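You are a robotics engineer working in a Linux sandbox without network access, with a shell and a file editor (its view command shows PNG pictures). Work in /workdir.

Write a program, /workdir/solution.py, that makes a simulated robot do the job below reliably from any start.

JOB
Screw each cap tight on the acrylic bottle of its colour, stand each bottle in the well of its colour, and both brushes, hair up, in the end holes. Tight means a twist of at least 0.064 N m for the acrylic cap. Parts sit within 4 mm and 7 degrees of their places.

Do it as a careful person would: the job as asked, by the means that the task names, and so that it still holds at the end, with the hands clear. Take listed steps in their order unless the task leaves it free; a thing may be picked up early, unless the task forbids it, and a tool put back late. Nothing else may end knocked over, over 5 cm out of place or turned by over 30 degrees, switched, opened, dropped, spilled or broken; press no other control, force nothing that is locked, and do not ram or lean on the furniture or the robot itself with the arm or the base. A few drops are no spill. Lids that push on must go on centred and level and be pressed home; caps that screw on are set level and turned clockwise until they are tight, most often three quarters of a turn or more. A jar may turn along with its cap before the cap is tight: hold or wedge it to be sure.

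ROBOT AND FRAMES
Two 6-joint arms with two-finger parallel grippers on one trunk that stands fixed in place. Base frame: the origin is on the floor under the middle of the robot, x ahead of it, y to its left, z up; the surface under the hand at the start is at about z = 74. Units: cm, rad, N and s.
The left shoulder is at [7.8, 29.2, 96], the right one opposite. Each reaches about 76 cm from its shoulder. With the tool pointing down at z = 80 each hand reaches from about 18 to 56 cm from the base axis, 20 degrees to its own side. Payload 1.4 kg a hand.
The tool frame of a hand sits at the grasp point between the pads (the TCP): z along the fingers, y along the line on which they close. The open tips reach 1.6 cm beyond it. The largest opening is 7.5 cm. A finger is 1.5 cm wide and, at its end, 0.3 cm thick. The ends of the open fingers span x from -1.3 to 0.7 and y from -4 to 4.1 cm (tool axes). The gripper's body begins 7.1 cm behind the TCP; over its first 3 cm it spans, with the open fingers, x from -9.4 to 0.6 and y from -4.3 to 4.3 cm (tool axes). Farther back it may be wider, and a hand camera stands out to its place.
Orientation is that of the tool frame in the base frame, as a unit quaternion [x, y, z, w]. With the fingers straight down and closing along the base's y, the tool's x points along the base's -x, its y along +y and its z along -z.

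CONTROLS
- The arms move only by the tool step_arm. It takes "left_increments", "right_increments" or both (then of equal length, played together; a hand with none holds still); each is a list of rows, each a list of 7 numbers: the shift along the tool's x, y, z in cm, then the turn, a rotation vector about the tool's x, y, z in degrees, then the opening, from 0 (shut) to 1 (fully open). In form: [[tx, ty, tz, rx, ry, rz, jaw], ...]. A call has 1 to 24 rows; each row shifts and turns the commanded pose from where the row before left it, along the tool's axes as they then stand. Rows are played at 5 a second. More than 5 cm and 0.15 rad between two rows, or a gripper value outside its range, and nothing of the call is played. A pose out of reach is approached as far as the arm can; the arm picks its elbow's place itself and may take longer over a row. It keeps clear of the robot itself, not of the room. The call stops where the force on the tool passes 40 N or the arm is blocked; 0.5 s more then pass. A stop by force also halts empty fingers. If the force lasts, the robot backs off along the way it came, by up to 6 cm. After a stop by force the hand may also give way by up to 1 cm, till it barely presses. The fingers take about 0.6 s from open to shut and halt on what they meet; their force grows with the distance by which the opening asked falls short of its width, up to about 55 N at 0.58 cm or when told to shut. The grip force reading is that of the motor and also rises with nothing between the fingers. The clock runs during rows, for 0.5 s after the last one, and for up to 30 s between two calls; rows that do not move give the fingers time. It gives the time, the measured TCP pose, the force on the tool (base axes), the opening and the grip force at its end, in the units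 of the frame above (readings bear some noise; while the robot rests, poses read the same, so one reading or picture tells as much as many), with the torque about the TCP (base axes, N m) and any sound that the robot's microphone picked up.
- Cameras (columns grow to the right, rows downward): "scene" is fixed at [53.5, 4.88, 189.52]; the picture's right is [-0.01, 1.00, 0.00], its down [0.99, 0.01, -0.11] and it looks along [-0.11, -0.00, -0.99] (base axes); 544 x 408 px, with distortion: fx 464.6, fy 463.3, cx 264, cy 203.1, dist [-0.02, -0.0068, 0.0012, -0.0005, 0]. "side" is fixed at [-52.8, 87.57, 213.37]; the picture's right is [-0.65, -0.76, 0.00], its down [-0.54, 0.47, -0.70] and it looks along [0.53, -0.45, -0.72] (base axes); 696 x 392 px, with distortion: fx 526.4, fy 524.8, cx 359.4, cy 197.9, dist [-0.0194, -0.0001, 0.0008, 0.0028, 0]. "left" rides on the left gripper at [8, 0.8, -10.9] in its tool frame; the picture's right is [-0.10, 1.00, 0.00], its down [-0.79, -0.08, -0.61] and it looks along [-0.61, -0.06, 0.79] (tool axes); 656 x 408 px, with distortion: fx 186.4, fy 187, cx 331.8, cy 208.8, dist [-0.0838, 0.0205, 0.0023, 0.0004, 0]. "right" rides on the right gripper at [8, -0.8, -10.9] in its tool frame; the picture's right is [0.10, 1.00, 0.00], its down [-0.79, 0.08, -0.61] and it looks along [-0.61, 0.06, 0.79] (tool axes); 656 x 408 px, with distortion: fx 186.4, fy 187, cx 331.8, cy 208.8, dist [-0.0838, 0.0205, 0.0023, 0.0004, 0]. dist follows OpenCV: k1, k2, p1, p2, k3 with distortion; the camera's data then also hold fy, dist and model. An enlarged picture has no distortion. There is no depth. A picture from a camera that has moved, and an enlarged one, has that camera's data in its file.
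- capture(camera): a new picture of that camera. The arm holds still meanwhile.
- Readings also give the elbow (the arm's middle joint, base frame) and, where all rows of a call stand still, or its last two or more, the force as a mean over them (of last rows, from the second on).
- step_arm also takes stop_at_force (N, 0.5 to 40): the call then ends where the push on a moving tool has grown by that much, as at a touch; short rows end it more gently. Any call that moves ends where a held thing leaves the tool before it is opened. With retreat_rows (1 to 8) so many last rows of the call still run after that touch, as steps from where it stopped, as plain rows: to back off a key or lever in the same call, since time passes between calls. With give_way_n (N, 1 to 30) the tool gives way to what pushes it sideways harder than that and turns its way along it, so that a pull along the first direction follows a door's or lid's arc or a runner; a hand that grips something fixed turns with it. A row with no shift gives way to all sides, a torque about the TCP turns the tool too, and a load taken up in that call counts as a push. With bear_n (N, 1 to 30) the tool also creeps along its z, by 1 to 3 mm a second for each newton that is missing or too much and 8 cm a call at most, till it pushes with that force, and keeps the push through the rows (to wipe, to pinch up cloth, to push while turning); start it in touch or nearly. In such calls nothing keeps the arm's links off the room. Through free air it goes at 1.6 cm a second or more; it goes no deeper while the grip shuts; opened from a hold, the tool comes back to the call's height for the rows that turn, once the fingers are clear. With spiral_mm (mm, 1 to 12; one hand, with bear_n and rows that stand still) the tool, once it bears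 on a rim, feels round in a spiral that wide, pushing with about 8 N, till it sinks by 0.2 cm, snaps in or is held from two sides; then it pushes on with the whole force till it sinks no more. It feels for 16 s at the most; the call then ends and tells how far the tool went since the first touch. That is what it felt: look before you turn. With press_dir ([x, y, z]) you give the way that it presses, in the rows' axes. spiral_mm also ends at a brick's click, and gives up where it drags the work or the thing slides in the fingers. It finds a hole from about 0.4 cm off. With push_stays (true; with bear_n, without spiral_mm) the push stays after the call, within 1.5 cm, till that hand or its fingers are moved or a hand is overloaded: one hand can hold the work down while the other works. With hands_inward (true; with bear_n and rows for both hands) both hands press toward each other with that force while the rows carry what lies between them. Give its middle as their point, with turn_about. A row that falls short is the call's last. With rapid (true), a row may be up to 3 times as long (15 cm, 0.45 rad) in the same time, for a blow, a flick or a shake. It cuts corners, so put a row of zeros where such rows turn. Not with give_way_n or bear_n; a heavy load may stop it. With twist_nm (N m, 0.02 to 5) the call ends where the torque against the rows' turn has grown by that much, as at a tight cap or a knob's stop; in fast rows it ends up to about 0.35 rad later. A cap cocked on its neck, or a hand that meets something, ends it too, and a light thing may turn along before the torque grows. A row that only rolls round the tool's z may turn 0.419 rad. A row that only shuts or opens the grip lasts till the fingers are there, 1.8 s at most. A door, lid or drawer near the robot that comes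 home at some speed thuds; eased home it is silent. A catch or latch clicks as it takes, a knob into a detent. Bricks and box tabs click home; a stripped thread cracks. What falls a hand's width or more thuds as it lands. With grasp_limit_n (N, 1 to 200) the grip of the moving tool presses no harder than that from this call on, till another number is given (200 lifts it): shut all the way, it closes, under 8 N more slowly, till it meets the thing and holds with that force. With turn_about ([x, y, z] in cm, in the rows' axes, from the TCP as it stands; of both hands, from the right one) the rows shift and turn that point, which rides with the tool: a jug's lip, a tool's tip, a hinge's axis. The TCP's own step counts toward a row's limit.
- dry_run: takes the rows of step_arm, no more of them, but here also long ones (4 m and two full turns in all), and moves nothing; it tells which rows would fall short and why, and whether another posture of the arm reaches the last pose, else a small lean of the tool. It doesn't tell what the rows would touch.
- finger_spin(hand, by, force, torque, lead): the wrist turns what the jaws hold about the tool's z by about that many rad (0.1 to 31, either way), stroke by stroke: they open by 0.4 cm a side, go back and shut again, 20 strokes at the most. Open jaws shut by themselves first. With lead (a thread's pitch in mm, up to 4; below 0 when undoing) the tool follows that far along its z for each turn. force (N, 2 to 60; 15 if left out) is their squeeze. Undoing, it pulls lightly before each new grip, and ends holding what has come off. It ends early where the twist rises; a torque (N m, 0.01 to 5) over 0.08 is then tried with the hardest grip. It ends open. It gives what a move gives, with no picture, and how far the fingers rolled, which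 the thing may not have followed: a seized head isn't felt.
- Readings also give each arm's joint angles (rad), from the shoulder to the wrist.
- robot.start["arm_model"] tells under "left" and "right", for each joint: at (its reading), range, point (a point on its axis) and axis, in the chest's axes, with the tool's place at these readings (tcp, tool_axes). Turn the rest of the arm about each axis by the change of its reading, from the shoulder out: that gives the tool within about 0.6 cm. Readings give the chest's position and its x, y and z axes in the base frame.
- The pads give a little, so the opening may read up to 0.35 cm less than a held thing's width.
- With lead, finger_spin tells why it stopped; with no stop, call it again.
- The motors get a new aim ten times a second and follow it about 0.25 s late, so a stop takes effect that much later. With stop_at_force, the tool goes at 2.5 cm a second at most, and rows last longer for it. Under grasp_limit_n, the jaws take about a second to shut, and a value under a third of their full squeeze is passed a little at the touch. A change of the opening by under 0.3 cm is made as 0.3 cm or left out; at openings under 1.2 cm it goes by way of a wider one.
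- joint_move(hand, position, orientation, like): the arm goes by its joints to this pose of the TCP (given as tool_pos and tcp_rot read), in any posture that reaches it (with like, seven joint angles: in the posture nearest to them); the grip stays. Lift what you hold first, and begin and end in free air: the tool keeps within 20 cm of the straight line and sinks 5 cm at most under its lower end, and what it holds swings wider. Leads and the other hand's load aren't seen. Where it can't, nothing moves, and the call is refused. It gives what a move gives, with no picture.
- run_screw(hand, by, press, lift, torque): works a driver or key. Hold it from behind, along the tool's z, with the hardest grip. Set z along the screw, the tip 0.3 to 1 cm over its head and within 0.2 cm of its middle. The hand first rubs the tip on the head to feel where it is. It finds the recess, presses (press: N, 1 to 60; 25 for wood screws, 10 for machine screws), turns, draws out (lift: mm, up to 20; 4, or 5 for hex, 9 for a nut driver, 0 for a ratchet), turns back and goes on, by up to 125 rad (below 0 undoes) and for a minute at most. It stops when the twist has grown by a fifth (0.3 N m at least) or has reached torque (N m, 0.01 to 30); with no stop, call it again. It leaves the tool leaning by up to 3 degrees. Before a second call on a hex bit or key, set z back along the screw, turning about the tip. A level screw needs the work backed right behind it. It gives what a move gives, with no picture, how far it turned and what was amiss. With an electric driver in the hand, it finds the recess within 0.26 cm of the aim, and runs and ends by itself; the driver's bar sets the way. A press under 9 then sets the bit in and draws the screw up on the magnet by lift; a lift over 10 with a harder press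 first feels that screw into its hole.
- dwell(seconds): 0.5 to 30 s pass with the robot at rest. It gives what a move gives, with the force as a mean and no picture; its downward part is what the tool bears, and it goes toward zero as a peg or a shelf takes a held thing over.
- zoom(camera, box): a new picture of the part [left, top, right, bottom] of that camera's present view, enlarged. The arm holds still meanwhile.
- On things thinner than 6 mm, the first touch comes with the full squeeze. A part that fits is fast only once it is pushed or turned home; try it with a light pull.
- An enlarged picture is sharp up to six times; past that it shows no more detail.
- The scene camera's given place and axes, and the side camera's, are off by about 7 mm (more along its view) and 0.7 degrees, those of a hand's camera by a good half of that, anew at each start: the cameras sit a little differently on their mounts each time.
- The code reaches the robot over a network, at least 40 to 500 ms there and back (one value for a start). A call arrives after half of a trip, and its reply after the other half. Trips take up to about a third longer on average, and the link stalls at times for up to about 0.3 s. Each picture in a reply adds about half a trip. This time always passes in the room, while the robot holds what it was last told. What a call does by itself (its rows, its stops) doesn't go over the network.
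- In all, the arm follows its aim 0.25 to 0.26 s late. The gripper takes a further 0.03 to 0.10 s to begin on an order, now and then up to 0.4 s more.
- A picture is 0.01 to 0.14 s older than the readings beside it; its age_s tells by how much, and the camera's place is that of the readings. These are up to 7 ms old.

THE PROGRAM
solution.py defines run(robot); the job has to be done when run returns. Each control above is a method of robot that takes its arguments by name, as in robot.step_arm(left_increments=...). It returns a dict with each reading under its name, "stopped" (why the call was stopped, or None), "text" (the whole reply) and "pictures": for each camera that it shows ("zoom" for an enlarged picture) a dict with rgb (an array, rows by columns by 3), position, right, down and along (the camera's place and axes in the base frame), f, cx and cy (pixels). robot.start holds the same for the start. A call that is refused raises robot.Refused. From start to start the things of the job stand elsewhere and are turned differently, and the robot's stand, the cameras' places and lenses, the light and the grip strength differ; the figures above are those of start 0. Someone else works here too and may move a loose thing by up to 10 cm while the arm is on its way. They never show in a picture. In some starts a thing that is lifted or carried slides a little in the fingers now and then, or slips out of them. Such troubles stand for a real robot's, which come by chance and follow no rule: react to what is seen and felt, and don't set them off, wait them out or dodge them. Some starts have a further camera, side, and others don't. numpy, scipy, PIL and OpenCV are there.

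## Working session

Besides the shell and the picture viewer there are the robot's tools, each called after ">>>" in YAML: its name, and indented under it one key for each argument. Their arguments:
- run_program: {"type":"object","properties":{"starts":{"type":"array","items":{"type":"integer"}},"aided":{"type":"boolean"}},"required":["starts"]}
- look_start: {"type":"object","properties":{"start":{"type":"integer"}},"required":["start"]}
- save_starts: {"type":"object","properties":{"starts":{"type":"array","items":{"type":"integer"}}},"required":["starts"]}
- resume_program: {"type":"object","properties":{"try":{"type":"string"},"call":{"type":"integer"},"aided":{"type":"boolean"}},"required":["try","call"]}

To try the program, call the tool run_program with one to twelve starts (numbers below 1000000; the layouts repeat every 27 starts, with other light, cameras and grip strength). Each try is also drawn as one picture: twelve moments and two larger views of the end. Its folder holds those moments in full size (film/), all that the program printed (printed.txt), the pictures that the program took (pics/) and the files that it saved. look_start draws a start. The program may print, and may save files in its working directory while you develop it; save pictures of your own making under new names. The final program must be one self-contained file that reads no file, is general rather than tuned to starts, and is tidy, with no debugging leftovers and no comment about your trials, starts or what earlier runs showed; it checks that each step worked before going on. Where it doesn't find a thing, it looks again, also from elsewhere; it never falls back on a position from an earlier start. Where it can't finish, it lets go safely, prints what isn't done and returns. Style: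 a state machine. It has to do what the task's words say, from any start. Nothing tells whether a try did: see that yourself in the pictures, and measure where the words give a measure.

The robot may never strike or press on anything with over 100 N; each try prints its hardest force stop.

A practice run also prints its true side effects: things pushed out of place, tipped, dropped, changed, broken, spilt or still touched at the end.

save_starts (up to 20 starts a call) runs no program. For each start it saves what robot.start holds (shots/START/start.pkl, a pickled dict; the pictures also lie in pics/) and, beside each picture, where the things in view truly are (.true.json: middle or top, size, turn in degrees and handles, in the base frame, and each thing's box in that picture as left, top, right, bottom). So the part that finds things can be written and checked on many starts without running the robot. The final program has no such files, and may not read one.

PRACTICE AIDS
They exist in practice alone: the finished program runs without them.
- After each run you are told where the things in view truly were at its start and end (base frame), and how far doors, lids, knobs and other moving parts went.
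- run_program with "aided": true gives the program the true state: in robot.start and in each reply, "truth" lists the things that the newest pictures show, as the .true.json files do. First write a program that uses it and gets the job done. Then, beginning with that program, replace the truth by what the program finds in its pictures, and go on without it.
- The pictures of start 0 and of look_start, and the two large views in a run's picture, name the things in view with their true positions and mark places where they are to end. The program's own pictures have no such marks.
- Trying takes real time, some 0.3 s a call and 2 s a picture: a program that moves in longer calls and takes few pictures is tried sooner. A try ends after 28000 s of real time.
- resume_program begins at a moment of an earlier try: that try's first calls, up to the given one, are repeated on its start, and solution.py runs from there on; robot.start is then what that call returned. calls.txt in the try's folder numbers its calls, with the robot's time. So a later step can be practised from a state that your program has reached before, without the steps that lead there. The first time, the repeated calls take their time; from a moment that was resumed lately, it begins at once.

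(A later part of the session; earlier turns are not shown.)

```bash
cd /workdir && cat parts/50_things* parts/60_scene* parts/70_planning*
```

```text
# ------------------------------------------------------------------ things


class Shape:
    """A solid of revolution. Places on it are given as (height above its foot, radius)."""

    def __init__(self, name, profile, lines, bodies, painted, grips):
        self.name, self.profile, self.bodies, self.painted = name, np.array(profile), bodies, np.array(painted)
        self.length, self.radius = self.profile.max(0)
        self.grips = np.array(grips)            # height on the shape, depth along the tool's z, width, cost
        steps = np.diff(self.profile, axis=0)
        normals = unit(np.stack([-steps[:, 1], steps[:, 0]], 1))
        sides = [(*(corner + part * step), step[1] / step[0], way)
                 for corner, step in zip(self.profile, steps) if step[0] > 0.25 and corner[1] + step[1] > 0
                 for count in [int(step[0] / (0.2 + 0.04 * self.length)) + 1]
                 for part in (np.arange(count) + 0.5) / count for way in (-1, 1)]
        rims = [(*corner, *before, *after, corner[0] in lines, angle)
                for corner, before, after in zip(self.profile[1:], normals, normals[1:])
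                if corner[0] in lines or dot(before, after) < 0.97
                for angle in np.linspace(0, 2 * np.pi, int(8 + 9 * corner[1]), endpoint=False)]
        self.sides, self.rims = np.array(sides).T, np.array(rims).T

    def outline(self, middle, axis, eye):
        """Points on the silhouette and on lines of the surface, their tangents, and which ones face the eye."""
        middle, axis = middle[..., None, :], axis[..., None, :]
        foot = middle - axis * self.length / 2
        above = dot(eye - foot, axis)
        aside = eye - foot - above[..., None] * axis
        height, radius, slope, way = self.sides
        cosine = (radius + slope * (above - height)) / np.maximum(norm(aside), 1e-3)
        sine = way * np.sqrt(np.maximum(1 - cosine ** 2, 0))
        out = cosine.clip(-1, 1)[..., None] * unit(aside) + sine[..., None] * np.cross(axis, unit(aside))
        sides = foot + height[:, None] * axis + radius[:, None] * out, axis + slope[:, None] * out, np.abs(cosine) < 0.9

        height, radius, up_1, out_1, up_2, out_2, line, angle = self.rims
        first, second = across(axis)
        cosine, sine = np.cos(angle)[:, None], np.sin(angle)[:, None]
        out = cosine * first + sine * second
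        up, outward = above - height, dot(aside, out) - radius
        faces_1, faces_2 = up_1 * up + out_1 * outward, up_2 * up + out_2 * outward
        seen = (faces_1 * faces_2 < 0) | ((line > 0) & (np.minimum(faces_1, faces_2) > 0.25 * np.hypot(up, outward)))
        rims = foot + height[:, None] * axis + radius[:, None] * out, cosine * second - sine * first, seen
        return tuple(np.concatenate(pair, -1 if pair[0].dtype == bool else -2) for pair in zip(sides, rims))

    def paint_points(self, middle, axis, eye):
        """Points on the coloured parts, on the side toward the eye."""
        middle, axis = middle[..., None, :], axis[..., None, :]
        height, radius, angle = (a[:, None] for a in (*np.repeat(self.painted, 3, 0).T,
                                                      np.tile([-1.0, 0, 1], len(self.painted))))
        toward = unit(eye - middle - dot(eye - middle, axis)[..., None] * axis)
        out = np.cos(angle) * toward + np.sin(angle) * np.cross(axis, toward)
        return middle + (height - self.length / 2) * axis + radius * out


BODY_PROFILE = [(0, 0), (0, 1.5), (0.3, 1.75), (6.4, 1.75), (6.9, 1.62), (7.35, 1.3), (7.65, 0.97)]
CAP_PROFILE = [(0, 0), (0, 1.41), (1.4, 1.41), (1.95, 1.35), (2.1, 1.22), (2.11, 1.17), (2.12, 0)]
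CAP_SET, CAP_TIGHT = 8.33, 7.73      # height of a cap's rim on its bottle, at both ends of the thread
CAP_GRIP, BODY_GRIP = (1.35, 0.9, 2.8, 0), (5.6, 0.7, 3.5, 0)


def bottle_with_cap(rim):
    return Shape("bottle", BODY_PROFILE + [(rim - 0.02, 0.97)] + [(rim + s, r) for s, r in CAP_PROFILE[1:]],
                 lines=[rim + 2.11], bodies=[(0, 7.4, 1.75), (7.4, rim + 2.15, 1.41)],
                 painted=[(6.7, 1.67), (7.1, 1.48), (rim + 2.12, 0.6)], grips=[(rim + 1.2, 0.9, 2.8, 0), BODY_GRIP])


CAP = Shape("cap", CAP_PROFILE, lines=[2.11], bodies=[(0, 2.12, 1.41)], painted=[(2.12, 0.6), (2.12, -0.6)],
            grips=[CAP_GRIP, (1.5, 1.1, 2.8, 0.4)])
BOTTLE = Shape("bottle", BODY_PROFILE + [(8.8, 0.95), (8.81, 0.8), (8.82, 0)], lines=[8.81],
               bodies=[(0, 7.4, 1.75), (7.4, 8.8, 1.0)], painted=[(6.7, 1.67), (7.1, 1.48)],
               grips=[BODY_GRIP, (4.2, 0.7, 3.5, 0)])
LOOSE, CAPPED = bottle_with_cap(CAP_SET), bottle_with_cap(CAP_TIGHT)
BRUSH = Shape("brush", [(0, 0), (0.03, 0.15), (0.2, 0.3), (2.5, 0.4), (5, 0.47), (11, 0.53), (13.48, 0.47),
                        (13.5, 0.46), (15, 0.42), (19.5, 0)], lines=[13.48],
              bodies=[(0, 15.5, 0.5), (15.5, 19.5, 0.85)],
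              painted=[(height, 0.15) for height in (0.6, 2.5, 5.5, 8, 10.5, 12, 13, 18.2, 19)],
              grips=[(10.0, 0.8, 1.05, 0), (11.0, 0.8, 1.05, 0.1), (8.0, 0.8, 1.05, 0.1), (10.0, 1.3, 1.05, 0.5)])


@dataclass(eq=False)
class Thing:
    """A cap, bottle or brush. Its axis points from its foot to its top; `middle` is None while it is not found."""
    shape: Shape
    paint: int = None                   # the well that its colour belongs to
    middle: np.ndarray = None
    axis: np.ndarray = None
    capping: bool = False               # a bottle's cap has been set on it, but is not yet known to be tight

    def update(self, seen):
        self.shape, self.middle, self.axis = seen.shape, seen.middle, seen.axis

    def looks(self):
        """The shapes that it may have by now."""
        return [BOTTLE, LOOSE, CAPPED] if self.capping else [self.shape]

    def at(self, height):
        return self.middle + (np.asarray(height, float)[..., None] - self.shape.length / 2) * self.axis

    def put(self, foot, axis=UP):
        """The thing as it would be with its foot at a place."""
        return replace(self, middle=foot + axis * self.shape.length / 2, axis=axis)

    def carried(self, tcp, axes):
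        """A thing given in tool axes, in the base frame."""
        return replace(self, middle=tcp + axes @ self.middle, axis=axes @ self.axis)

    def seen_from(self, tcp, axes):
        return replace(self, middle=(self.middle - tcp) @ axes, axis=self.axis @ axes)

    def tilt(self):
        return angle_between(self.axis, UP)

    def is_askew(self):
        """Whether it is a cap that leans on an edge, and would drop onto its rim on a level place."""
        return self.shape is CAP and 0.1 < self.tilt() < 0.6

    def as_gripped(self):
        return replace(self, axis=UP) if self.is_askew() else self

    def solids(self):
        axes = np.column_stack([*across(self.axis), self.axis])
        return [Solid(self.at((low + high) / 2), axes, np.array([radius, radius, (high - low) / 2]), True)
                for low, high, radius in self.shape.bodies]

    def balls(self):
        radius = max(self.shape.radius, 0.8)
        heights = np.linspace(0.5 * radius, self.shape.length - 0.5 * radius, int(self.shape.length / radius) + 1)
        return self.at(heights), np.full(len(heights), 1.1 * radius)

    def corners(self, margin):
        reach = self.shape.radius + margin
        return np.vstack([cube(end, reach) for end in self.at([self.shape.radius, self.shape.length - 1])])
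# ------------------------------------------------------------------- scene

BOARD_HALF, BOARD_OFFSET = np.array([16.5, 40.0, 0.3]), -4.6
REST_HEIGHT = 1.17                      # of the rest on which the brushes lie
CEILING = 86.0                          # above all that stands on the board, except for the brushes
EVERYWHERE = np.array([300.0, 300.0, 50.0])


class Scene:
    """What is known of the workplace."""

    def __init__(self, arms):
        self.arms, self.stand, self.board, self.hues, self.rests = arms, None, None, None, []
        self.caps = [Thing(CAP, paint) for paint in range(5)]
        self.bottles = [Thing(BOTTLE, paint) for paint in range(5)]
        self.brushes = [Thing(BRUSH), Thing(BRUSH)]

    def things(self):
        """A cap that is on its bottle counts as part of it."""
        loose = [cap for cap, bottle in zip(self.caps, self.bottles) if bottle.shape is BOTTLE]
        return self.bottles + self.brushes + loose

    def missing(self):
        return [thing for thing in self.things() if thing.middle is None]

    def homes(self, thing):
        """Where the foot of a thing may be at the end."""
        return {CAPPED: self.stand.wells()[thing.paint or 0][None], BRUSH: self.stand.holes()}.get(thing.shape, [])

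    def is_home(self, thing):
        return thing.middle is not None and thing.tilt() < 0.12 and any(
            norm((thing.at(0) - foot) * [1, 1, 0.7]) < 0.45 for foot in self.homes(thing))

    def lay_board(self):
        self.board = Solid(self.stand.at([BOARD_OFFSET, 0, -BOARD_HALF[2]]), self.stand.axes, BOARD_HALF)

    def on_board(self, x, y, z):
        return self.board.centre * [1, 1, 0] + np.stack(grid(x, y, z), 1) @ self.board.axes.T

    def inside_board(self, points):
        """How far points lie inside the board's rim."""
        return (BOARD_HALF - np.abs((points - self.board.centre) @ self.board.axes))[..., :2].min(-1)

    def support(self, points):
        return np.where(self.inside_board(points) > 0, BOARD_Z, TABLE_Z)

    def solids(self, without=()):
        """All that stands on the table."""
        found = [Solid(np.array([0, 0, TABLE_Z - EVERYWHERE[2]]), np.eye(3), EVERYWHERE)] + self.rests
        if self.stand is not None:
            found += [self.board] + self.stand.solids()
        for thing in self.things():
            if thing.middle is not None and thing not in without:
                found += thing.solids()
        return found

    def landmarks(self, eye):
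        """Points on the edges of the stand and the board that an eye can see, and their tangents."""
        stand, corners = self.stand, self.on_board(*np.outer(BOARD_HALF[:2], [-1, 1]), BOARD_Z)[[0, 1, 3, 2, 0]]
        points = stand.at(stand.POINTS)
        facing = dot(unit(eye - points), stand.NORMALS @ stand.axes.T) > 0.2
        edges = [(points[facing], stand.TANGENTS[facing] @ stand.axes.T)]
        for start, end in zip(corners, corners[1:]):
            drop = (BOARD_Z - TABLE_Z) * UP * (np.cross(end - start, eye - start)[2] > 0)
            edges.append(straight_edge(start - drop, end - drop, int(norm(end - start))))
        points, tangents = (np.vstack(part) for part in zip(*edges))
        seen = in_sight(points, eye, self.solids())
        return points[seen], tangents[seen]

    def backdrop(self):
        """The space behind the board, where a leaflet or anything else may stand."""
        if self.board is None:
            return Solid(np.array([100.0, 0, 75]), np.eye(3), np.array([50.0, 150, 30]))
        axes = self.board.axes @ about(1, 0.35)
        foot = self.on_board(BOARD_HALF[0] + 1.8, 0, TABLE_Z)[0]
        return Solid(foot + axes @ [40, 0, 14], axes, np.array([40.0, 150, 15]))

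    def obstacles(self, arm, without=()):
        """All that an arm has to keep clear of, the robot included."""
        q = backward(arm.side, np.array([25.0, 15 * arm.side, 80]), TOOL_DOWN)
        shift = arm.pose(q)[0] - forward(arm.side, q)[0]
        robot = [Solid(np.array([3.5, 0, 81]) + shift, np.eye(3), np.array([11.9, 44, 3.4]))]
        robot += [Solid(arm_root(side) + shift, np.eye(3), np.array([5.5, 5.5, 16]), True) for side in (-1, 1)]
        return self.solids(without) + robot + [self.backdrop()] + self.other_arms(arm)

    def other_arms(self, arm):
        return [Solid(centre, np.eye(3), np.full(3, radius), True)
                for other in self.arms if other is not arm and not other.parked
                for centre, radius in zip(*other.balls(other.q, other.gap)) if radius > 0.4]


def ceiling(height):
    return Solid(np.array([0, 0, height - EVERYWHERE[2]]), np.eye(3), EVERYWHERE)


def clearance(arm, q, gap, solids, load=None):
    """For each set of joint angles, how near the arm comes to the solids; 2 stands for anything more."""
    centres, radii = arm.balls(q, gap, load)
    centres = np.ascontiguousarray(np.moveaxis(centres, -2, 0)).reshape(len(radii), -1, 3)
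    gaps = np.full(centres.shape[1], 2.0)
    if len(gaps):
        low, high = centres.min(1) - radii[:, None] - 2, centres.max(1) + radii[:, None] + 2
        for solid in solids:
            reach = np.abs(solid.axes) @ solid.half
            near = np.all((low < solid.centre + reach) & (high > solid.centre - reach), -1)
            if near.any():
                gaps = np.minimum(gaps, (solid.distance(centres[near]) - radii[near, None]).min(0))
    return gaps.reshape(np.shape(q)[:-1])


def ray_points(points, eye):
    """Points on the way from each of the points to the eye."""
    steps = np.minimum(0.3 * 1.3 ** np.arange(20), 0.9 * norm(eye - points)[..., None])
    return points[..., None, :] + steps[..., None] * unit(eye - points)[..., None, :]


def in_sight(points, eye, solids):
    rays = ray_points(points, eye)
    return np.all([solid.distance(rays).min(-1) > -0.03 for solid in solids], axis=0)
# ---------------------------------------------------------------- planning

BACK_OFF, HOVER = 3.2, 1.6              # cm before a grasp, and above a place
JAW_ROOM, RELEASE_ROOM = 1.6, 0.9       # cm by which the jaws are wider than a thing, before and after holding it
LEAST_ROOM, LEAST_CLEARANCE = 0.06, 0.15
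AZIMUTHS = degrees(0, 345, 15)
TURNING_STEP = np.radians(10)


@dataclass
class Transfer:
    """One way to take a thing to a goal."""
    arm: Arm
    thing: Thing
    goal: Thing
    held: Thing                         # the thing in tool axes
    width: float
    pick: np.ndarray                    # joint angles at the grasp
    cost: float


def frame_of(axis):
    return np.stack([*across(axis), axis], -1)


def holds_of(thing):
    """Ways in which a thing can lie between the jaws: (the thing in tool axes, its width there, a cost)."""
    return [(replace(thing, middle=[0, 0, depth] + (thing.shape.length / 2 - height) * axis, axis=axis), width, fee)
            for height, depth, width, fee in thing.shape.grips
            for axis in about(1, degrees(-175, 180, 5)) @ -UP]


def pose_to_hold(thing, held, axes):
    """The tool pose nearest to the given axes at which what is held coincides with a thing."""
    axes = turn_onto(axes @ held.axis, thing.axis) @ axes
    return thing.middle - axes @ held.middle, axes


def best_poses(arm, thing, holds, spare, solids):
    """For each hold, the cost and the joint angles of the best way to have the hand on a thing."""
    helds, widths, fees = (np.array(part)[:, None] for part in zip(*holds))
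    frames = frame_of(np.array([held.axis for held in helds[:, 0]]))
    axes = frame_of(thing.axis) @ about(2, AZIMUTHS) @ inverse(frames)[:, None]
    tcp = thing.middle - apply(axes, np.array([held.middle for held in helds[:, 0]])[:, None])
    q = arm.joints(np.stack([tcp, tcp - BACK_OFF * axes[..., 2], tcp + 4.5 * UP]), axes)
    room, lean = joint_room(q).min(0), np.arccos(np.clip(-axes[..., 2, 2], -1, 1))
    clear = np.zeros(room.shape)
    for width in np.unique(widths):
        trial = (room > LEAST_ROOM) & (lean < 1.6) & (widths == width)
        clear[trial] = clearance(arm, q[:, trial], width + spare, solids + thing.solids()).min(0)
    cost = (3 * np.maximum(0.3 - room, 0) + 0.7 * np.maximum(1.0 - clear, 0) + 0.25 * lean + 0.3 * lean ** 2
            + 0.06 * np.abs(q[0, ..., 5]) + 0.1 * np.abs(q[0, ..., 4] - np.pi / 2) + fees)
    cost = np.where(clear > LEAST_CLEARANCE, cost, np.inf)
    best = np.arange(len(holds)), cost.argmin(1)
    return cost[best], q[0][best]


def turning_arc(scene, arm, bottle, without):
    """Joint angles for the longest clockwise stroke round the cap of a bottle; None if there is little room."""
    outward = np.arctan2(*(bottle.middle - arm_root(arm.side))[1::-1])
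    height, depth, width, _ = CAP_GRIP
    axes = tool_axes(outward - TURNING_STEP * np.arange(-12, 13), 0.0)
    q = arm.joints(bottle.at(CAP_TIGHT + height + depth + np.array([[0], [BACK_OFF]])), axes)
    free = joint_room(q).min(0) > 0.1
    free[free] = clearance(arm, q[0, free], width + JAW_ROOM, scene.obstacles(arm, without)) > 0.4
    runs = np.split(np.arange(len(free)), np.flatnonzero(np.diff(free)) + 1)
    longest = max(runs, key=lambda run: free[run].sum())
    return axes[longest[:21]] if free[longest].sum() >= 13 else None


def free_places(scene, thing, toward, count):
    """Free places on the board with their costs, the handiest for a thing on its way toward a point first."""
    feet = scene.on_board(np.arange(-13, 14, 2.0), np.arange(-36, 37, 2.0), BOARD_Z)
    solids = [solid for solid in scene.solids([thing]) if solid.half.max() < 30]
    room = np.min([solid.distance(feet + height * UP) for solid in solids for height in (0.5, 1.6)], axis=0)
    reach = [norm((feet - arm_root(side))[:, :2]) for side in (np.sign(thing.middle[1]), np.sign(toward[1]))]
    cost = (0.25 * np.maximum(7 - room, 0) + 0.15 * np.maximum(7 - scene.inside_board(feet), 0)
            + 0.1 * np.maximum(27 - feet[:, 0], 0) + 0.005 * (norm(feet - toward) + norm(feet - thing.middle)))
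    order = np.argsort(cost + sum(0.05 * np.maximum(np.abs(r - 35) - 8, 0) for r in reach))
    chosen = []
    for i in order[room[order] > 3.4]:
        if len(chosen) < count and all(norm(feet[i] - other) > 5 for other, _ in chosen):
            chosen.append((feet[i], cost[i]))
    return chosen


def stopovers(scene, thing, toward):
    """Poses in which a thing can be set down, with their costs: first none, then standing ones, then lying ones."""
    yield []
    if thing.shape is not BRUSH:
        yield [(thing.put(foot), cost) for foot, cost in free_places(scene, thing, toward, 22)]
    solids = [solid for solid in scene.solids([thing]) if solid.half.max() < 30]
    lying = [(replace(thing, middle=foot + thing.shape.radius * UP, axis=axis), cost + 1)
             for foot, cost in free_places(scene, thing, toward, 7) for axis in about(2, AZIMUTHS[::3]) @ [1.0, 0, 0]]
    yield [(pose, cost) for pose, cost in lying if min(s.distance(pose.balls()[0]).min() for s in solids) > 2.5]


def next_transfer(scene, thing, toward, goal=None, suits=None):
    """The first step of the cheapest way to take a thing to a goal, or else to any free place that suits."""
    holds = holds_of(thing)
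    obstacles = [scene.obstacles(arm, [thing]) for arm in scene.arms]

    def ways(pose, spare):
        options = [best_poses(arm, pose, holds, spare, solids) for arm, solids in zip(scene.arms, obstacles)]
        return [np.concatenate(part) for part in zip(*options)]

    first, picks = ways(thing.as_gripped(), JAW_ROOM)
    poses, costs, fees, ends, best = [], [], [], [], None
    if goal is not None:
        poses, costs, fees, ends = [goal], [1.3 * ways(goal, RELEASE_ROOM)[0]], [0.0], [0.0]
    for more in stopovers(scene, thing, toward) if np.isfinite(first).any() else []:
        for pose, fee in more:
            poses, costs, fees = poses + [pose], costs + [ways(pose, JAW_ROOM)[0]], fees + [fee]
            ends.append(0.0 if goal is None and pose.tilt() < 0.1 and suits(pose) else np.inf)
        if not poses:
            continue
        table, left = np.array(costs), np.array(ends)
        for _ in range(2):
            left = np.minimum(left, (1 + (table[:, None] + table).min(2) ** 2 + fees + left).min(1))
        total = 1 + (first + table) ** 2 + (fees + left)[:, None]
        place, way = np.unravel_index(total.argmin(), total.shape)
        if np.isfinite(total[place, way]):
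            arm, hold = divmod(way, len(holds))
            best = Transfer(scene.arms[arm], thing, poses[place], *holds[hold][:2], picks[way], total[place, way])
            if best.cost < (12 if more or thing.shape is BRUSH else 2.8):
                break
    return best


def make_room(scene, blocked):
    """A transfer that takes away a neighbour of a thing that no hand can get at."""
    def reachable(without):
        return any(np.isfinite(best_poses(arm, blocked.as_gripped(), holds_of(blocked), JAW_ROOM,
                                          scene.obstacles(arm, [blocked] + without))[0]).any() for arm in scene.arms)

    near = [thing for thing in scene.things() if thing is not blocked and thing.middle is not None
            and norm(thing.middle - blocked.middle) < 22 and not scene.is_home(thing)]
    near.sort(key=lambda thing: (not reachable([thing]), norm(thing.middle - blocked.middle)))
    for thing in near:
        transfer = next_transfer(scene, thing, thing.middle, suits=lambda pose: norm(pose.middle - blocked.middle) > 22)
        if transfer:
            return transfer
    return None


def rise(arm, q, height):
    """Joint angles up from q until hand and load are above a height, giving way where the reach ends."""
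    tcp, axes = arm.pose(q)
    centres, radii = arm.balls(q, arm.opening, arm.load)
    lift = max(height - (centres[:, 2] - radii).min(), 0)
    shifts = np.array(sorted(np.arange(-10, 16, 0.5), key=abs))[:, None] * unit((arm_root(arm.side) - tcp) * [1, 1, 0])
    options = arm.joints(tcp + np.linspace(0, lift, int(lift) + 2)[:, None, None] * UP + shifts, axes)
    fits = joint_room(options) > min(LEAST_ROOM, joint_room(q) - 0.005)
    return options[np.arange(len(options)), fits.argmax(1)] if fits.any(1).all() else None


def route(scene, arm, goal, without=()):
    """A path of joint angles to a goal: up, over everything, and down."""
    solids = scene.obstacles(arm, without)
    allowed = min(clearance(arm, np.array([arm.q, goal]), arm.opening, solids, arm.load).min() - 0.1, 0.2)
    for extra in (0, 2, 5, 9, 13):
        up, down = rise(arm, arm.q, CEILING + extra), rise(arm, goal, CEILING + extra)
        if up is None or down is None or \
                clearance(arm, np.vstack([up, down]), arm.opening, solids, arm.load).min() < allowed:
            continue
        tucked = [np.append(q[0], TUCKED + [-0.02 * extra, 0, 0, 0, 0]) for q in (up[-1], down[-1])]
        for stations in ([up[-1], down[-1]], [up[-1], (tucked[0] + tucked[1]) / 2, down[-1]],
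                         [up[-1], *tucked, down[-1]]):
            over = np.vstack([np.linspace(a, b, 30) for a, b in zip(stations, stations[1:])])
            clear = clearance(arm, over, arm.opening, solids + [ceiling(CEILING - 1.5)], arm.load)
            if clear.min() > min(1.0, clear[0] - 0.05, clear[-1] - 0.05):
                return np.vstack([up, over, down[::-1]])
    raise Trouble(f"no free way for the {arm.name} arm")


TUCKED = backward(1, arm_root(1) + [25, 0, 4], TOOL_DOWN)[1:]


def parking(arm):
    return np.append(-np.pi / 2, TUCKED)


def viewpoints(scene, arm, target, distances, steepness, rng):
    """Joint angles, and the camera's places, at which a hand camera has a target in the clear part of its view."""
    count = 4000
    axes = tool_axes(rng.uniform(-2.2, 2.2, count), rng.uniform(-0.35, 1.2, count))
    axes = axes @ about(0, rng.uniform(-0.45, 0.45, count))
    eyes = target - axes @ unit([-0.2, 0, 1]) * rng.uniform(*distances, (count, 1))
    q = arm.joints(eyes - axes @ arm.camera.mount_place, axes)
    usable = np.flatnonzero((joint_room(q) > 0.15) & (unit(eyes - target)[:, 2] > steepness))[:500]
    usable = usable[clearance(arm, q[usable], FULL_GAP, scene.obstacles(arm) + [ceiling(CEILING + 1)]) > 1.9]
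    return q[usable], eyes[usable]
```

```bash
cd /workdir && cat parts/80_finding* parts/85_eyes*; for f in build.sh harness.py exp11.py ld.py t_plan.py t_find.py t_fitv.py t_cal.py; do echo "#### $f"; cat dev/$f; done
```

```text
# ----------------------------------------------------------------- finding


def locate_camera(scene, view, spread, rng):
    """Correct a view's camera pose by the stand and the board; gives the number of edge points that agree."""
    points, tangents = scene.landmarks(view.place)
    near = ((points - view.place) @ view.axes[:, 2] > 3) & np.all(np.abs(view.project(points) / view.size - 0.5) < 0.7, 1)
    points, tangents, spread = points[near], tangents[near], np.repeat(spread, 3)

    def outline(correction, view):
        turn = from_vector(correction[..., :3])
        return (points - view.place - correction[..., None, 3:]) @ turn + view.place, tangents @ turn, near[near]

    if len(points) < 20:
        return 0
    guess = search_outline([view], outline, np.zeros(6), spread, rng, 1500)
    fit = max((fit_outline([view], outline, guess + np.append(np.zeros(3), slip), 1.5 * spread, prior=np.zeros(6))
               for slip in (scene.stand.slips() if spread[3] > 0.6 else np.zeros((1, 3)))), key=lambda fit: fit.share)
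    if fit.share < 0.78 or fit.count < 20:
        return 0
    view.axes, view.place = from_vector(fit.values[:3]) @ view.axes, view.place + fit.values[3:]
    view.covariance = fit.covariance
    return fit.count


@dataclass
class Sighting:
    """A thing fitted to pictures."""
    thing: Thing
    fit: Fit
    tint: np.ndarray                    # of its coloured parts

    def is_sure(self):
        return self.fit.share > 0.66 and self.fit.count > 24


def vividness(tints):
    return np.clip((norm(tints) - 0.2) / 0.2, 0, 1)


def fit_thing(thing, views, solids, spread, rng=None, side=None):
    """Fit a thing to views. The spread is that of its shift to one side, to the other and along it, and of its tilts."""
    side = across(thing.axis)[0] if side is None else side
    frame, spread = np.array([side, np.cross(thing.axis, side), thing.axis]), np.array(spread)

    def pose(values):
        return thing.middle + values[..., :3] @ frame, unit(thing.axis + values[..., 3:] @ frame[:2])

    def outline(values, view):
        points, tangents, usable = thing.shape.outline(*pose(values), view.place)
        return points, tangents, usable & clear[view]

    clear = {view: in_sight(thing.shape.outline(thing.middle, thing.axis, view.place)[0], view.place, solids)
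             for view in views}
    guess = np.zeros(5) if rng is None else search_outline(views, outline, np.zeros(5), spread, rng, 500)
    fit = fit_outline(views, outline, guess, spread, (6, 4, 3, 2.5), np.zeros(5))
    middle, axis = pose(fit.values)
    tints = [np.zeros((1, 2))]
    for view in views:
        points = thing.shape.paint_points(middle, axis, view.place)
        pixels = view.project(points)
        tints.append(sample(view.tint, pixels)[view.shows(pixels) & in_sight(points, view.place, solids)])
    return Sighting(replace(thing, middle=middle, axis=axis), fit, np.median(np.vstack(tints), axis=0))


def resting_spread(thing, shift):
    """The spread for fitting a thing that rests on something and may be off by about a shift."""
    if abs(thing.axis[2]) > 0.995:
        return shift, shift, 0.08, 0.015, 0.015
    if abs(thing.axis[2]) < 0.1:
        return shift, 0.15, shift, 0.03 + 1.5 * shift / thing.shape.length, 0.03
    return shift, shift, 0.25, 0.15, 0.15


def showing(views, point, most=7):
    """The views that show a point largest."""
    views = [view for view in views if view.shows(view.project(point), 6) and (point - view.place) @ view.axes[:, 2] > 3]
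    return sorted(views, key=lambda view: -view.scale_at(point))[:most]


def resting_poses(scene, shape, point):
    """Middles and axes of the ways in which a thing of that shape may rest with a part of it near a point."""
    spots = point * [1, 1, 0] + np.stack(grid([-0.35, 0, 0.35], [-0.35, 0, 0.35], 0), 1)
    if point[2] > BOARD_Z + 4:
        middles = spots + np.outer(scene.support(spots) + shape.length / 2, UP)
        return [(middle, UP) for middle in middles]
    azimuths = about(2, degrees(0, 358, 2 if shape is BRUSH else 10))[..., 0]
    heights = {CAP: [0.5, 1.6], BRUSH: np.arange(1.0, 13.5)}.get(shape, [0.4, 1.0, 6.5, 7.2, 8.0])
    poses = []
    for height in heights:
        middles = point * [1, 1, 0] + (shape.length / 2 - height) * azimuths
        for rest in (0, REST_HEIGHT) if shape is BRUSH else (0,):
            poses += zip(middles + np.outer(scene.support(middles) + shape.radius + rest, UP), azimuths)
    if shape is CAP:
        for middle in spots + np.outer(scene.support(spots) + shape.length / 2, UP):
            poses += [(middle, UP), (middle, -UP)]
            if abs(scene.inside_board(middle)) < 2:
                poses += [(middle * [1, 1, 0] + (BOARD_Z + 0.85) * UP - axis * [1, 1, 0], axis)
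                          for axis in unit(UP + 0.4 * azimuths[::2])]
    return poses


def best_sighting(scene, shapes, point, views, rng):
    """The thing that explains best what the views show at a point, or None."""
    views, guesses = showing(views, point), []
    for shape in shapes if views else []:
        poses = np.array(resting_poses(scene, shape, point))
        merits = outline_merit(views, lambda trials, view: shape.outline(trials[:, 0], trials[:, 1], view.place), poses)
        for view in views:
            pixels = view.project(shape.paint_points(poses[:, 0], poses[:, 1], view.place))
            shown = view.shows(pixels)
            merits += 0.4 / len(views) * np.where(shown, vividness(sample(view.tint, pixels)), 0.5).mean(1)
        guesses += [(merits[i], Thing(shape, None, *poses[i])) for i in np.argsort(-merits)[:2]]
    guesses.sort(key=lambda guess: -guess[0])
    sightings = [fit_thing(thing, views, scene.solids(), resting_spread(thing, 0.35), rng)
                 for merit, thing in guesses[:4] if merit > max(0.3, guesses[0][0] - 0.12)]
    return max((s for s in sightings if s.is_sure()), key=lambda s: s.fit.share + 0.03 * np.log(s.fit.count),
               default=None)


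def vivid_spots(scene, views, height):
    """Points at a height above the board where the views agree on a colour that nothing known explains."""
    xs, ys = np.arange(-27, 27.1, 0.3), np.arange(-58, 58.1, 0.3)
    points, votes, count = scene.on_board(xs, ys, BOARD_Z + height), 0, 0.6
    known = [solid.centre + cube(0, 1) * (solid.half + 0.2) @ solid.axes.T
             for solid in scene.solids() if solid.half.max() < 30 and solid not in scene.rests]
    for view in views:
        mask = np.zeros(view.rgb.shape[:2], np.float32)
        for corners in known:
            if ((corners - view.place) @ view.axes[:, 2]).min() > 1:
                cv2.fillConvexPoly(mask, cv2.convexHull(view.project(corners).astype(np.int32)), 1)
        pixels = view.project(points)
        shown = view.shows(pixels) & (sample(mask, pixels) < 0.5)
        votes, count = votes + shown * vividness(sample(view.tint, pixels)), count + shown
    chart = cv2.GaussianBlur((votes / count).reshape(len(xs), len(ys)), (0, 0), 1.5 if height < 4 else 3.0)
    peaks = np.flatnonzero((chart == cv2.dilate(chart, np.ones((11, 11)))) & (chart > 0.36))
    return points[peaks[np.argsort(-chart.ravel()[peaks])]][:30]


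def paint_of(scene, tint):
    """The well whose mark has a tint, or None."""
    likeness = scene.hues @ unit(tint)
    return int(likeness.argmax()) if likeness.max() > 0.85 and norm(tint) > 0.25 else None


def identify(scene, sighting):
    """The missing thing that a sighting shows, or None."""
    seen, paint = sighting.thing, paint_of(scene, sighting.tint)
    kind = {BRUSH: scene.brushes, CAP: scene.caps}.get(seen.shape, scene.bottles)
    missing = [thing for thing in scene.missing() if thing in kind]
    if seen.shape is BRUSH:
        return missing[0] if missing and norm(sighting.tint) > 0.3 else None
    if seen.shape is CAP and seen.axis[2] < 0.3 and len(missing) == 1:
        return missing[0]
    return next((thing for thing in missing if thing.paint == paint), None)


def search(scene, views, rng):
    """Look for the missing things in the views."""
    for height in (7.2, 1.8):
        for point in vivid_spots(scene, views, height):
            missing = scene.missing()
            shapes = [shape for shape in (BOTTLE, CAP, BRUSH, CAPPED, LOOSE)
                      if any(shape in thing.looks() for thing in missing) and (height < 4 or shape.length > 5)
                      and (height < 4 or shape is not BRUSH)]
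            if min(solid.distance(point) for solid in scene.solids() if solid not in scene.rests) > 0.5:
                sighting = best_sighting(scene, shapes, point, views, rng)
                thing = sighting and identify(scene, sighting)
                if thing:
                    thing.update(sighting.thing)
# ----------------------------------------------------------------- looking


class Surveyor:
    """Moves the hands through free air, and uses the cameras to keep the scene up to date."""

    def __init__(self, robot):
        self.arms = [Arm(robot, name) for name in ("left", "right")]
        self.scene, self.overhead = Scene(self.arms), Camera(robot, "scene")
        self.rng = np.random.default_rng(0)

    def park(self, arm):
        if not arm.parked:
            arm.follow(route(self.scene, arm, parking(arm)))
            arm.parked = True

    def park_both(self):
        for arm in sorted(self.arms, key=lambda arm: -arm.side * arm.pose()[0][1]):
            self.park(arm)

    def move(self, arm, q, without=()):
        """Take a hand to joint angles, with the other hand out of the way."""
        self.park(next(other for other in self.arms if other is not arm))
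        arm.follow(route(self.scene, arm, q, without))

    def nearest_arm(self, point):
        return min(self.arms, key=lambda arm: norm(point - arm_root(arm.side)))

    def look_at(self, arm, points, distances, earlier):
        """A picture of the points by a hand camera, from another side than the earlier ones; None if out of reach."""
        target = points.mean(0)
        q, eyes = viewpoints(self.scene, arm, target, distances, 0.55, self.rng)
        if not len(q):
            return None
        rays, solids = unit(eyes - target), self.scene.solids()
        merit = (0.6 * rays[:, 2] - 0.12 * norm(q - arm.q)
                 + np.min([np.full(len(q), 0.7)] + [angle_between(rays, unit(view.place - target))
                                                    for view in earlier if view.shows(view.project(target))], axis=0))
        self.move(arm, q[merit.argmax()])
        return arm.camera.look(points)

    def find_stand(self):
        """Look for the stand from above and, failing that, with each hand."""
        area = np.stack(grid([20, 70], [-45, 45], BOARD_Z), 1)
        for camera in [self.overhead] + [arm.camera for arm in self.arms]:
            if camera is not self.overhead:
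                self.move(camera.arm, backward(camera.arm.side, np.array([30, 12 * camera.arm.side, 112]),
                                               tool_axes(-0.3 * camera.arm.side, 0.8)))
            for candidate in stand_candidates(camera.look(area)):
                view = camera.look(candidate.corners(3))
                stand = candidate.refitted([view], 0.8, self.rng)
                if stand and stand.locate_camera(view, (0.012, 0.7), self.rng):
                    return stand
        raise Trouble("the stand is not to be found")

    def calibrate(self, arm):
        """Learn an arm's errors from pictures of the stand in many postures; gives the pictures."""
        stand, views, postures = self.scene.stand, [], []
        for _ in range(14):
            target = stand.at([0, self.rng.uniform(-4, 4), DECK_HEIGHT])
            q, eyes = viewpoints(self.scene, arm, target, (21, 30), 0.6, self.rng)
            q = q[stand.local(eyes)[:, 0] < 4]
            if not len(q):
                continue
            apart = norm((q[:, None] - postures) * [2, 1, 1, 1, 1.5, 0.7]).min(1) if postures else -norm(q - q.mean(0))
            postures.append(q[apart.argmax()])
            self.move(arm, postures[-1])
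            view = arm.camera.look(stand.corners(4 if len(views) < 2 else 2))
            if stand.locate_camera(view, (0.015, 0.4) if views else (0.05, 1.5), self.rng):
                views.append(view)
                misfit = arm.calibrate(views)
                if len(views) >= 8 and misfit < 2.5:
                    return views
        raise Trouble(f"the {arm.name} hand's camera doesn't make out the stand")

    def overhead_views(self):
        view = self.overhead.look(self.scene.stand.corners(3))
        if not self.scene.stand.locate_camera(view, (0.012, 0.7), self.rng):
            return []
        self.overhead.adopt(view)
        return [view] + [self.overhead.look(self.scene.on_board([x - 14, x + 14], [y - 16, y + 16], BOARD_Z))
                         for x, y in zip(*grid([-10, 10], [-42, -14, 14, 42]))]

    def sweep(self, earlier):
        """Pictures of the board and the table round it, by both hands."""
        views = []
        for x, y in zip(*grid([-42, -21, 0, 21, 42], [-9, 9])[::-1]):
            patch = self.scene.on_board([x - 13, x + 13], [y - 13, y + 13], BOARD_Z + 2)
            view = self.look_at(self.nearest_arm(patch.mean(0)), patch, (26, 33), earlier + views)
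            views += [view] if view else []
        return views
#### build.sh
#!/bin/bash
# build.sh [extra files]: parts + extras -> solution.py ; parts -> dev/lib.py
cd /workdir
python3 - "$@" <<'P'
import sys,glob
src='\n\n\n'.join(open(f).read().strip('\n') for f in sorted(glob.glob('parts/*.py')))+'\n'
open('dev/lib.py','w').write(src)
open('solution.py','w').write(src+''.join('\n\n'+open(f).read() for f in sys.argv[1:]))
P
python3 -m py_compile solution.py
#### harness.py
import pickle, time, traceback
np.set_printoptions(precision=2,suppress=True,linewidth=200)
LOGF=open('log.txt','w')
def P(*a): print(*a,file=LOGF,flush=True)
class Counting:
    """robot wrapper that counts calls (for resume_program) """
    def __init__(s,robot,n=0): s.__dict__.update(r=robot,n=n,start=robot.start,Refused=robot.Refused,last=robot.start,t=robot.start['t'],truth=[])
    def __getattr__(s,k):
        f=getattr(s.r,k)
        def g(**kw):
            s.n+=1; s.last=f(**kw); s.t=s.last.get('t',s.t)
            if s.last.get('pictures') and s.last.get('truth') is not None: s.truth=s.last['truth']
            if s.last.get('stopped'): P('   [call %d %s stopped: %s]'%(s.n,k,s.last['stopped']))
            return s.last
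        return g
def dump(path,robot,obj):
    class Pk(pickle.Pickler):
        def persistent_id(s,o):
            if o is robot: return 'robot'
            if isinstance(o,type) and globals().get(o.__name__) is o: return 'cls:'+o.__name__
            if isinstance(o,Shape): return 'cls:'+[k for k in ('CAP','BOTTLE','CAPPED','LOOSE','BRUSH') if globals()[k] is o][0]
        def reducer_override(s,o):
            if isinstance(o,View):
                return (object.__new__,(View,),{k:(v.astype(np.uint8) if k=='hidden' and v is not None else v) for k,v in o.__dict__.items() if k not in ('edge_field','tint')})
            return NotImplemented
    with open(path,'wb') as f: Pk(f).dump(obj)
def load_state(path,robot):
    class Up(pickle.Unpickler):
        def persistent_load(s,p): return robot if p=='robot' else globals()[p[4:]]
    return Up(open(path,'rb')).load()
#### exp11.py
def run(robot):
    robot=Counting(robot); t0=time.time()
    S=Surveyor(robot)
    _lc=Stand.locate_camera
    def lc(self,view,spread,rng=None):
        p,R=view.place,view.axes; ok=_lc(self,view,spread,rng); P('  locate',ok,view.place-p,np.degrees(to_vector(view.axes@R.T))); return ok
    Stand.locate_camera=lc
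    for a in S.arms: a.anchor()
    S.park_both(); P('parked',robot.n,robot.t)
    S.scene.stand=S.find_stand(); S.scene.lay_board(); P('stand',S.scene.stand.origin,np.degrees(S.scene.stand.yaw),robot.n)
    over=S.overhead_views(); cal=[]
    for a in S.arms[::-1]:
        v=S.calibrate(a); cal.append(v); P(a.name,len(v),'misfit %.2f'%a.calibrate(v),np.degrees(a.errors[:6]),a.errors[6:9],np.degrees(a.errors[9:14]),a.errors[14:],robot.n,robot.t)
    sw=S.sweep([]); P('sweep',len(sw),robot.n,robot.t)
    S.park_both(); robot.capture(camera='scene')
    dump('survey.pkl',robot,dict(S=S,over=over,cal=cal,sweep=sw,truth=robot.truth,n=robot.n))
    print('calls',robot.n,'t',robot.t,'real',time.time()-t0)
#### ld.py
import os; os.environ["OPENBLAS_NUM_THREADS"]="1"
import sys,pickle; sys.path.insert(0,'/workdir/dev')
import lib,__main__
from lib import *
from tile import tile
np.set_printoptions(precision=2,suppress=True,linewidth=200)
def unpickle(f):
    class Up(pickle.Unpickler):
        def find_class(s,m,n): return getattr(lib,n) if hasattr(lib,n) and not m.startswith('numpy') else super().find_class(m,n)
        def persistent_load(s,p): return None if p=='robot' else getattr(lib,p[4:])
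    return Up(open(f,"rb")).load()
import json,glob
def pic(f):
    j=json.load(open(f[:-4]+'.json')); j['rgb']=cv2.imread(f)[:,:,::-1].copy(); return j
from mont import load
from truth import truth
class FakeRobot:
    def __init__(s,st): s.start=st
def axis_of(t):
    y,k=np.radians(t['yaw']),np.radians(t['tilt']); return about(2,y)@about(0,k)@UP
def true_scene(s,T=None):
    T=T or truth(s); r=FakeRobot(load(s%27 if s>39 else s)); arms=[Arm(r,h) for h in('left','right')]; sc=Scene(arms)
    S=[t for t in T if t['name']=='paint stand'][0]; sc.stand=Stand(*S['centre'][:2],np.radians(S['yaw']+90)); sc.lay_board()
    for name,L in (('acrylic bottle',sc.bottles[::-1]),('acrylic cap',sc.caps[::-1]),('shader brush',sc.brushes)):
        for t,th in zip([t for t in T if t['name']==name],L): th.middle=np.array(t['centre'],float); th.axis=axis_of(t)
    return sc
def draw(v,pts,col=(0,255,0),im=None,use=None):
    im=v.rgb[:,:,::-1].copy() if im is None else im
    px=v.project(pts)
    for p in (px if use is None else px[use]): cv2.circle(im,tuple(np.clip(p,-1e4,1e4).round().astype(int)),1,col,-1)
    return im
def survey(s):
    """recorded survey of start s, and the true things in its frame"""
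    D=unpickle(sorted(glob.glob(f'/workdir/runs/*_start{s}/survey.pkl'))[-1]); st=D['S'].scene.stand
    for v in D['over']+D['sweep']+D['cal'][0]+D['cal'][1]:
        if v.hidden is not None: v.hidden=v.hidden.astype(np.float32)
    sc=true_scene(s); R=st.axes@sc.stand.axes.T
    for t in sc.things(): t.middle=st.at(sc.stand.local(t.middle)); t.axis=R@t.axis
    D['true']=sc; return D
SURVEYS=[0,2,4,6,8,11,16,24,26,28]
#### t_plan.py
import sys,time; sys.path.insert(0,'/workdir/dev')
from ld import *
def prep(s):
    sc=true_scene(s)
    for c in sc.caps:
        if c.tilt()>0.05:
            l=(c.middle-sc.board.centre)@sc.board.axes
            out=sc.board.axes@([np.sign(l[0]),0,0] if BOARD_HALF[0]-abs(l[0])<BOARD_HALF[1]-abs(l[1]) else [0,np.sign(l[1]),0])
            t=c.tilt(); c.axis=np.cos(t)*UP+np.sin(t)*out
    b=sc.brushes; mid=(b[0].middle+b[1].middle)/2; ax=b[0].axis
    side=np.cross(UP,ax)
    for h in (4.1,12.9):
        sc.rests.append(Solid((mid+(h-9.75)*ax)*[1,1,0]+[0,0,75.1],np.column_stack([side,ax,UP]),np.array([abs((b[0].middle-mid)@side)+1.6,.55,1.1])))
    for a in sc.arms: a.q=parking(a); a.parked=True
    return sc
def desc(t):
    tcp,ax=t.arm.pose(t.pick)
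    return '%s%s %s cost %.2f lean %.0f held %.0f from %s -> %s %s'%(t.thing.shape.name,t.thing.paint,t.arm.name[0],t.cost,np.degrees(np.arccos(-ax[2,2])),np.degrees(np.arctan2(t.held.axis[0],-t.held.axis[2])),t.thing.middle,t.goal.at(0),'LYING' if t.goal.tilt()>1 else '')
def commit(t):
    print('    ',desc(t)); t.thing.middle,t.thing.axis=t.goal.middle,t.goal.axis
def cap_step(sc,p):
    b,c=sc.bottles[p],sc.caps[p]
    def turnable(bb): return bb.tilt()<.1 and any(turning_arc(sc,a,bb,[b,c]) is not None for a in sc.arms)
    if not turnable(b): return next_transfer(sc,b,c.middle,suits=turnable),None
    if c.is_askew(): return next_transfer(sc,c,b.middle,suits=lambda p:True),None
    g=c.put(b.at(CAP_SET)); return next_transfer(sc,c,b.middle,g),g
if __name__=='__main__':
  for s in map(int,sys.argv[1:]):
    t0=time.time(); sc=prep(s); print('== start',s,sc.stand.origin,np.degrees(sc.stand.yaw))
    for it in range(30):
        todo=[p for p in range(5) if sc.bottles[p].shape is BOTTLE]
        if not todo: break
        for p in todo:
            t,g=cap_step(sc,p)
            if t: break
            print('     skip',p,sc.caps[p].middle,sc.caps[p].tilt()>.1,sc.bottles[p].middle)
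        else:
            g=None; t=make_room(sc,sc.caps[todo[0]]); print('     make room')
            if not t: print('NONE'); break
        commit(t)
        if t.goal is g: b=sc.bottles[p]; foot=b.at(0); b.shape=CAPPED; b.middle=b.put(foot).middle
    for b,f in list(zip(sc.bottles,sc.stand.wells()))+list(zip(sc.brushes,sc.stand.holes())):
        g=b.put(f)
        for k in range(4):
            t=next_transfer(sc,b,f,g)
            if not t: print('NONE',b.shape.name,b.middle); break
            commit(t)
            if t.goal is g: break
    print('   time %.1f'%(time.time()-t0))
#### t_find.py
import sys,time; sys.path.insert(0,'/workdir/dev')
from ld import *
verbose='-v' in sys.argv
_bs=lib.best_sighting
def bs(scene,shapes,point,views,rng):
    r=_bs(scene,shapes,point,views,rng)
    if verbose: print('   cand',point,None if r is None else (r.thing.shape.name,r.thing.middle,r.thing.axis,'%.2f'%r.fit.share,r.fit.count,r.tint,paint_of(scene,r.tint)))
    return r
lib.best_sighting=bs
for s in [int(a) for a in sys.argv[1:] if a[0]!='-'] or SURVEYS:
    D=survey(s); S=D['S']; T=D['true']; sc=Scene(S.arms); sc.stand=S.scene.stand; sc.lay_board(); t0=time.time()
    views=D['sweep']+D['cal'][0]+D['cal'][1]+([] if '-n' in sys.argv else D['over'])
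    sc.hues=sc.stand.hues(D['cal'][0]+D['cal'][1])
    search(sc,views,np.random.default_rng(0))
    out=[]
    for a,b in zip(sc.bottles+sc.caps+sorted(sc.brushes,key=lambda b:1e9 if b.middle is None else sc.stand.local(b.middle)[0]),T.bottles+T.caps+T.brushes):
        out.append('MISS(%s%s)'%(b.shape.name,b.paint) if a.middle is None else '%.2f/%d'%(norm(a.middle-b.middle),np.degrees(abs(a.tilt()-b.tilt()) if b.shape is CAP else angle_between(a.axis,b.axis))))
    print(s,' '.join(out),'t%.0f'%(time.time()-t0),np.degrees(np.arctan2(*sc.hues.T[::-1])).round())
#### t_fitv.py
import sys,time; sys.path.insert(0,'/workdir/dev')
from ld import *
def crop(v,th,im,size=200):
    c=v.project(th.middle); r=max(np.abs(v.project(th.corners(.1))-c).max()*.8,10)
    M=np.array([[size/2/r,0,size/2-c[0]*size/2/r],[0,size/2/r,size/2-c[1]*size/2/r]])
    out=cv2.warpAffine(np.clip(v.rgb[:,:,::-1]*1.5,0,255).astype(np.uint8),M,(size,size),flags=cv2.INTER_CUBIC)
    for t,col in im:
        p,_,u=t.shape.outline(t.middle,t.axis,v.place)
        for x in v.project(p[u]): cv2.circle(out,tuple((M@np.append(x,1)).round().astype(int).clip(-999,999)),1,col,-1)
    return out
if __name__=='__main__':
  s=int(sys.argv[1]); D=survey(s); T=D['true']; ims=[];labs=[]
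  tag={**{id(v):'sw' for v in D['sweep']},**{id(v):'cal' for v in D['cal'][0]+D['cal'][1]},**{id(v):'ov' for v in D['over']}}
  for th in [T.bottles[2],T.bottles[4],T.bottles[1],T.caps[1],T.caps[4]]:
    vs=showing(D['sweep']+D['cal'][0]+D['cal'][1]+D['over'],th.middle,8)
    for k in range(8):
        ims.append(crop(vs[k],th,[(th,(0,255,0))]) if k<len(vs) else np.zeros((200,200,3),np.uint8)); labs.append('%s %.0f'%(tag[id(vs[k])],vs[k].scale_at(th.middle)) if k<len(vs) else '')
  tile(ims,8,'view/a.png',labs)
#### t_cal.py
import sys,time; sys.path.insert(0,'/workdir/dev')
from ld import *
import t_model
a=Arm(FakeRobot(load(0)),'left'); a.errors=np.append(np.zeros(17),[1,1,1]); b=Arm(FakeRobot(load(0)),'right'); b.errors=a.errors
q=np.random.default_rng(0).uniform([0,0,1,-1,.7,-2],[1,1,2,1.4,2.4,2],(4,6))
for x in (a,b): print(x.offsets(q)[:,3:].ravel()); print(np.tanh(t_model.torques(x.side,q)[:,3:,2]*[1,1,2]).ravel())
P=pickle.load(open('dev/poses.pkl','rb')); EX=[]
for s in SURVEYS:
    D=survey(s); S=D['S']; T=D['true']; sc=Scene(S.arms); sc.stand=S.scene.stand; sc.lay_board(); rng=np.random.default_rng(0); t0=time.time()
    for arm in S.arms: arm.errors=np.append(arm.errors,np.zeros(3))
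    own={id(v):min(S.arms,key=lambda a:np.nan_to_num(norm(a.camera.pose_of(v)[0]-v.place),nan=99)) for v in D['sweep']}
    o=[locate_camera(sc,D['over'][0],(.005,.5),rng)]
    S.overhead.adopt(D['over'][0])
    for v in D['over'][1:]: v.place,v.axes=S.overhead.pose_of(v); o.append(locate_camera(sc,v,(.002,.15),rng))
    for arm,cal in zip(S.arms[::-1],D['cal']):
        n=[locate_camera(sc,v,(.015,.4),rng) for v in cal]; good=[v for v,k in zip(cal,n) if k]; m0=arm.calibrate(good); n2=[]
        for v in D['sweep']:
            if own[id(v)] is arm:
                v.place,v.axes=arm.camera.pose_of(v); k=locate_camera(sc,v,(.012,.35),rng); n2.append(k)
                if k: good.append(v)
        m=arm.calibrate(good); R=[r for r in P[s,arm.side] if r['kind']=='sw']; pl,ax=arm.camera.pose_at(np.array([r['q'] for r in R]))
        e=norm(pl+ax@[0,-.45,.89]*28-np.array([r['place']+r['axes']@[0,-.45,.89]*28 for r in R])); EX+=list(e)
        print(s,arm.name[0],n,n2,'misfit %.2f %.2f'%(m0,m),e,np.degrees(arm.errors[[9,10,17,18,19]]),arm.errors[14:17])
    print('   over',o,'t%.0f'%(time.time()-t0))
    D.pop('true')
    for v in D['over']+D['sweep']+D['cal'][0]+D['cal'][1]:
        for k in ('edge_field','tint'): v.__dict__.pop(k,None)
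        if v.hidden is not None: v.hidden=v.hidden.astype(np.uint8)
    S.scene=None; D['stand']=sc.stand
    for arm in S.arms: arm.robot=arm.camera.robot=None
    S.overhead.robot=None
    pickle.dump(D,open('dev/survey%d.pkl'%s,'wb'))
print(np.sqrt(np.mean(np.array(EX)**2)),np.percentile(EX,90))
```

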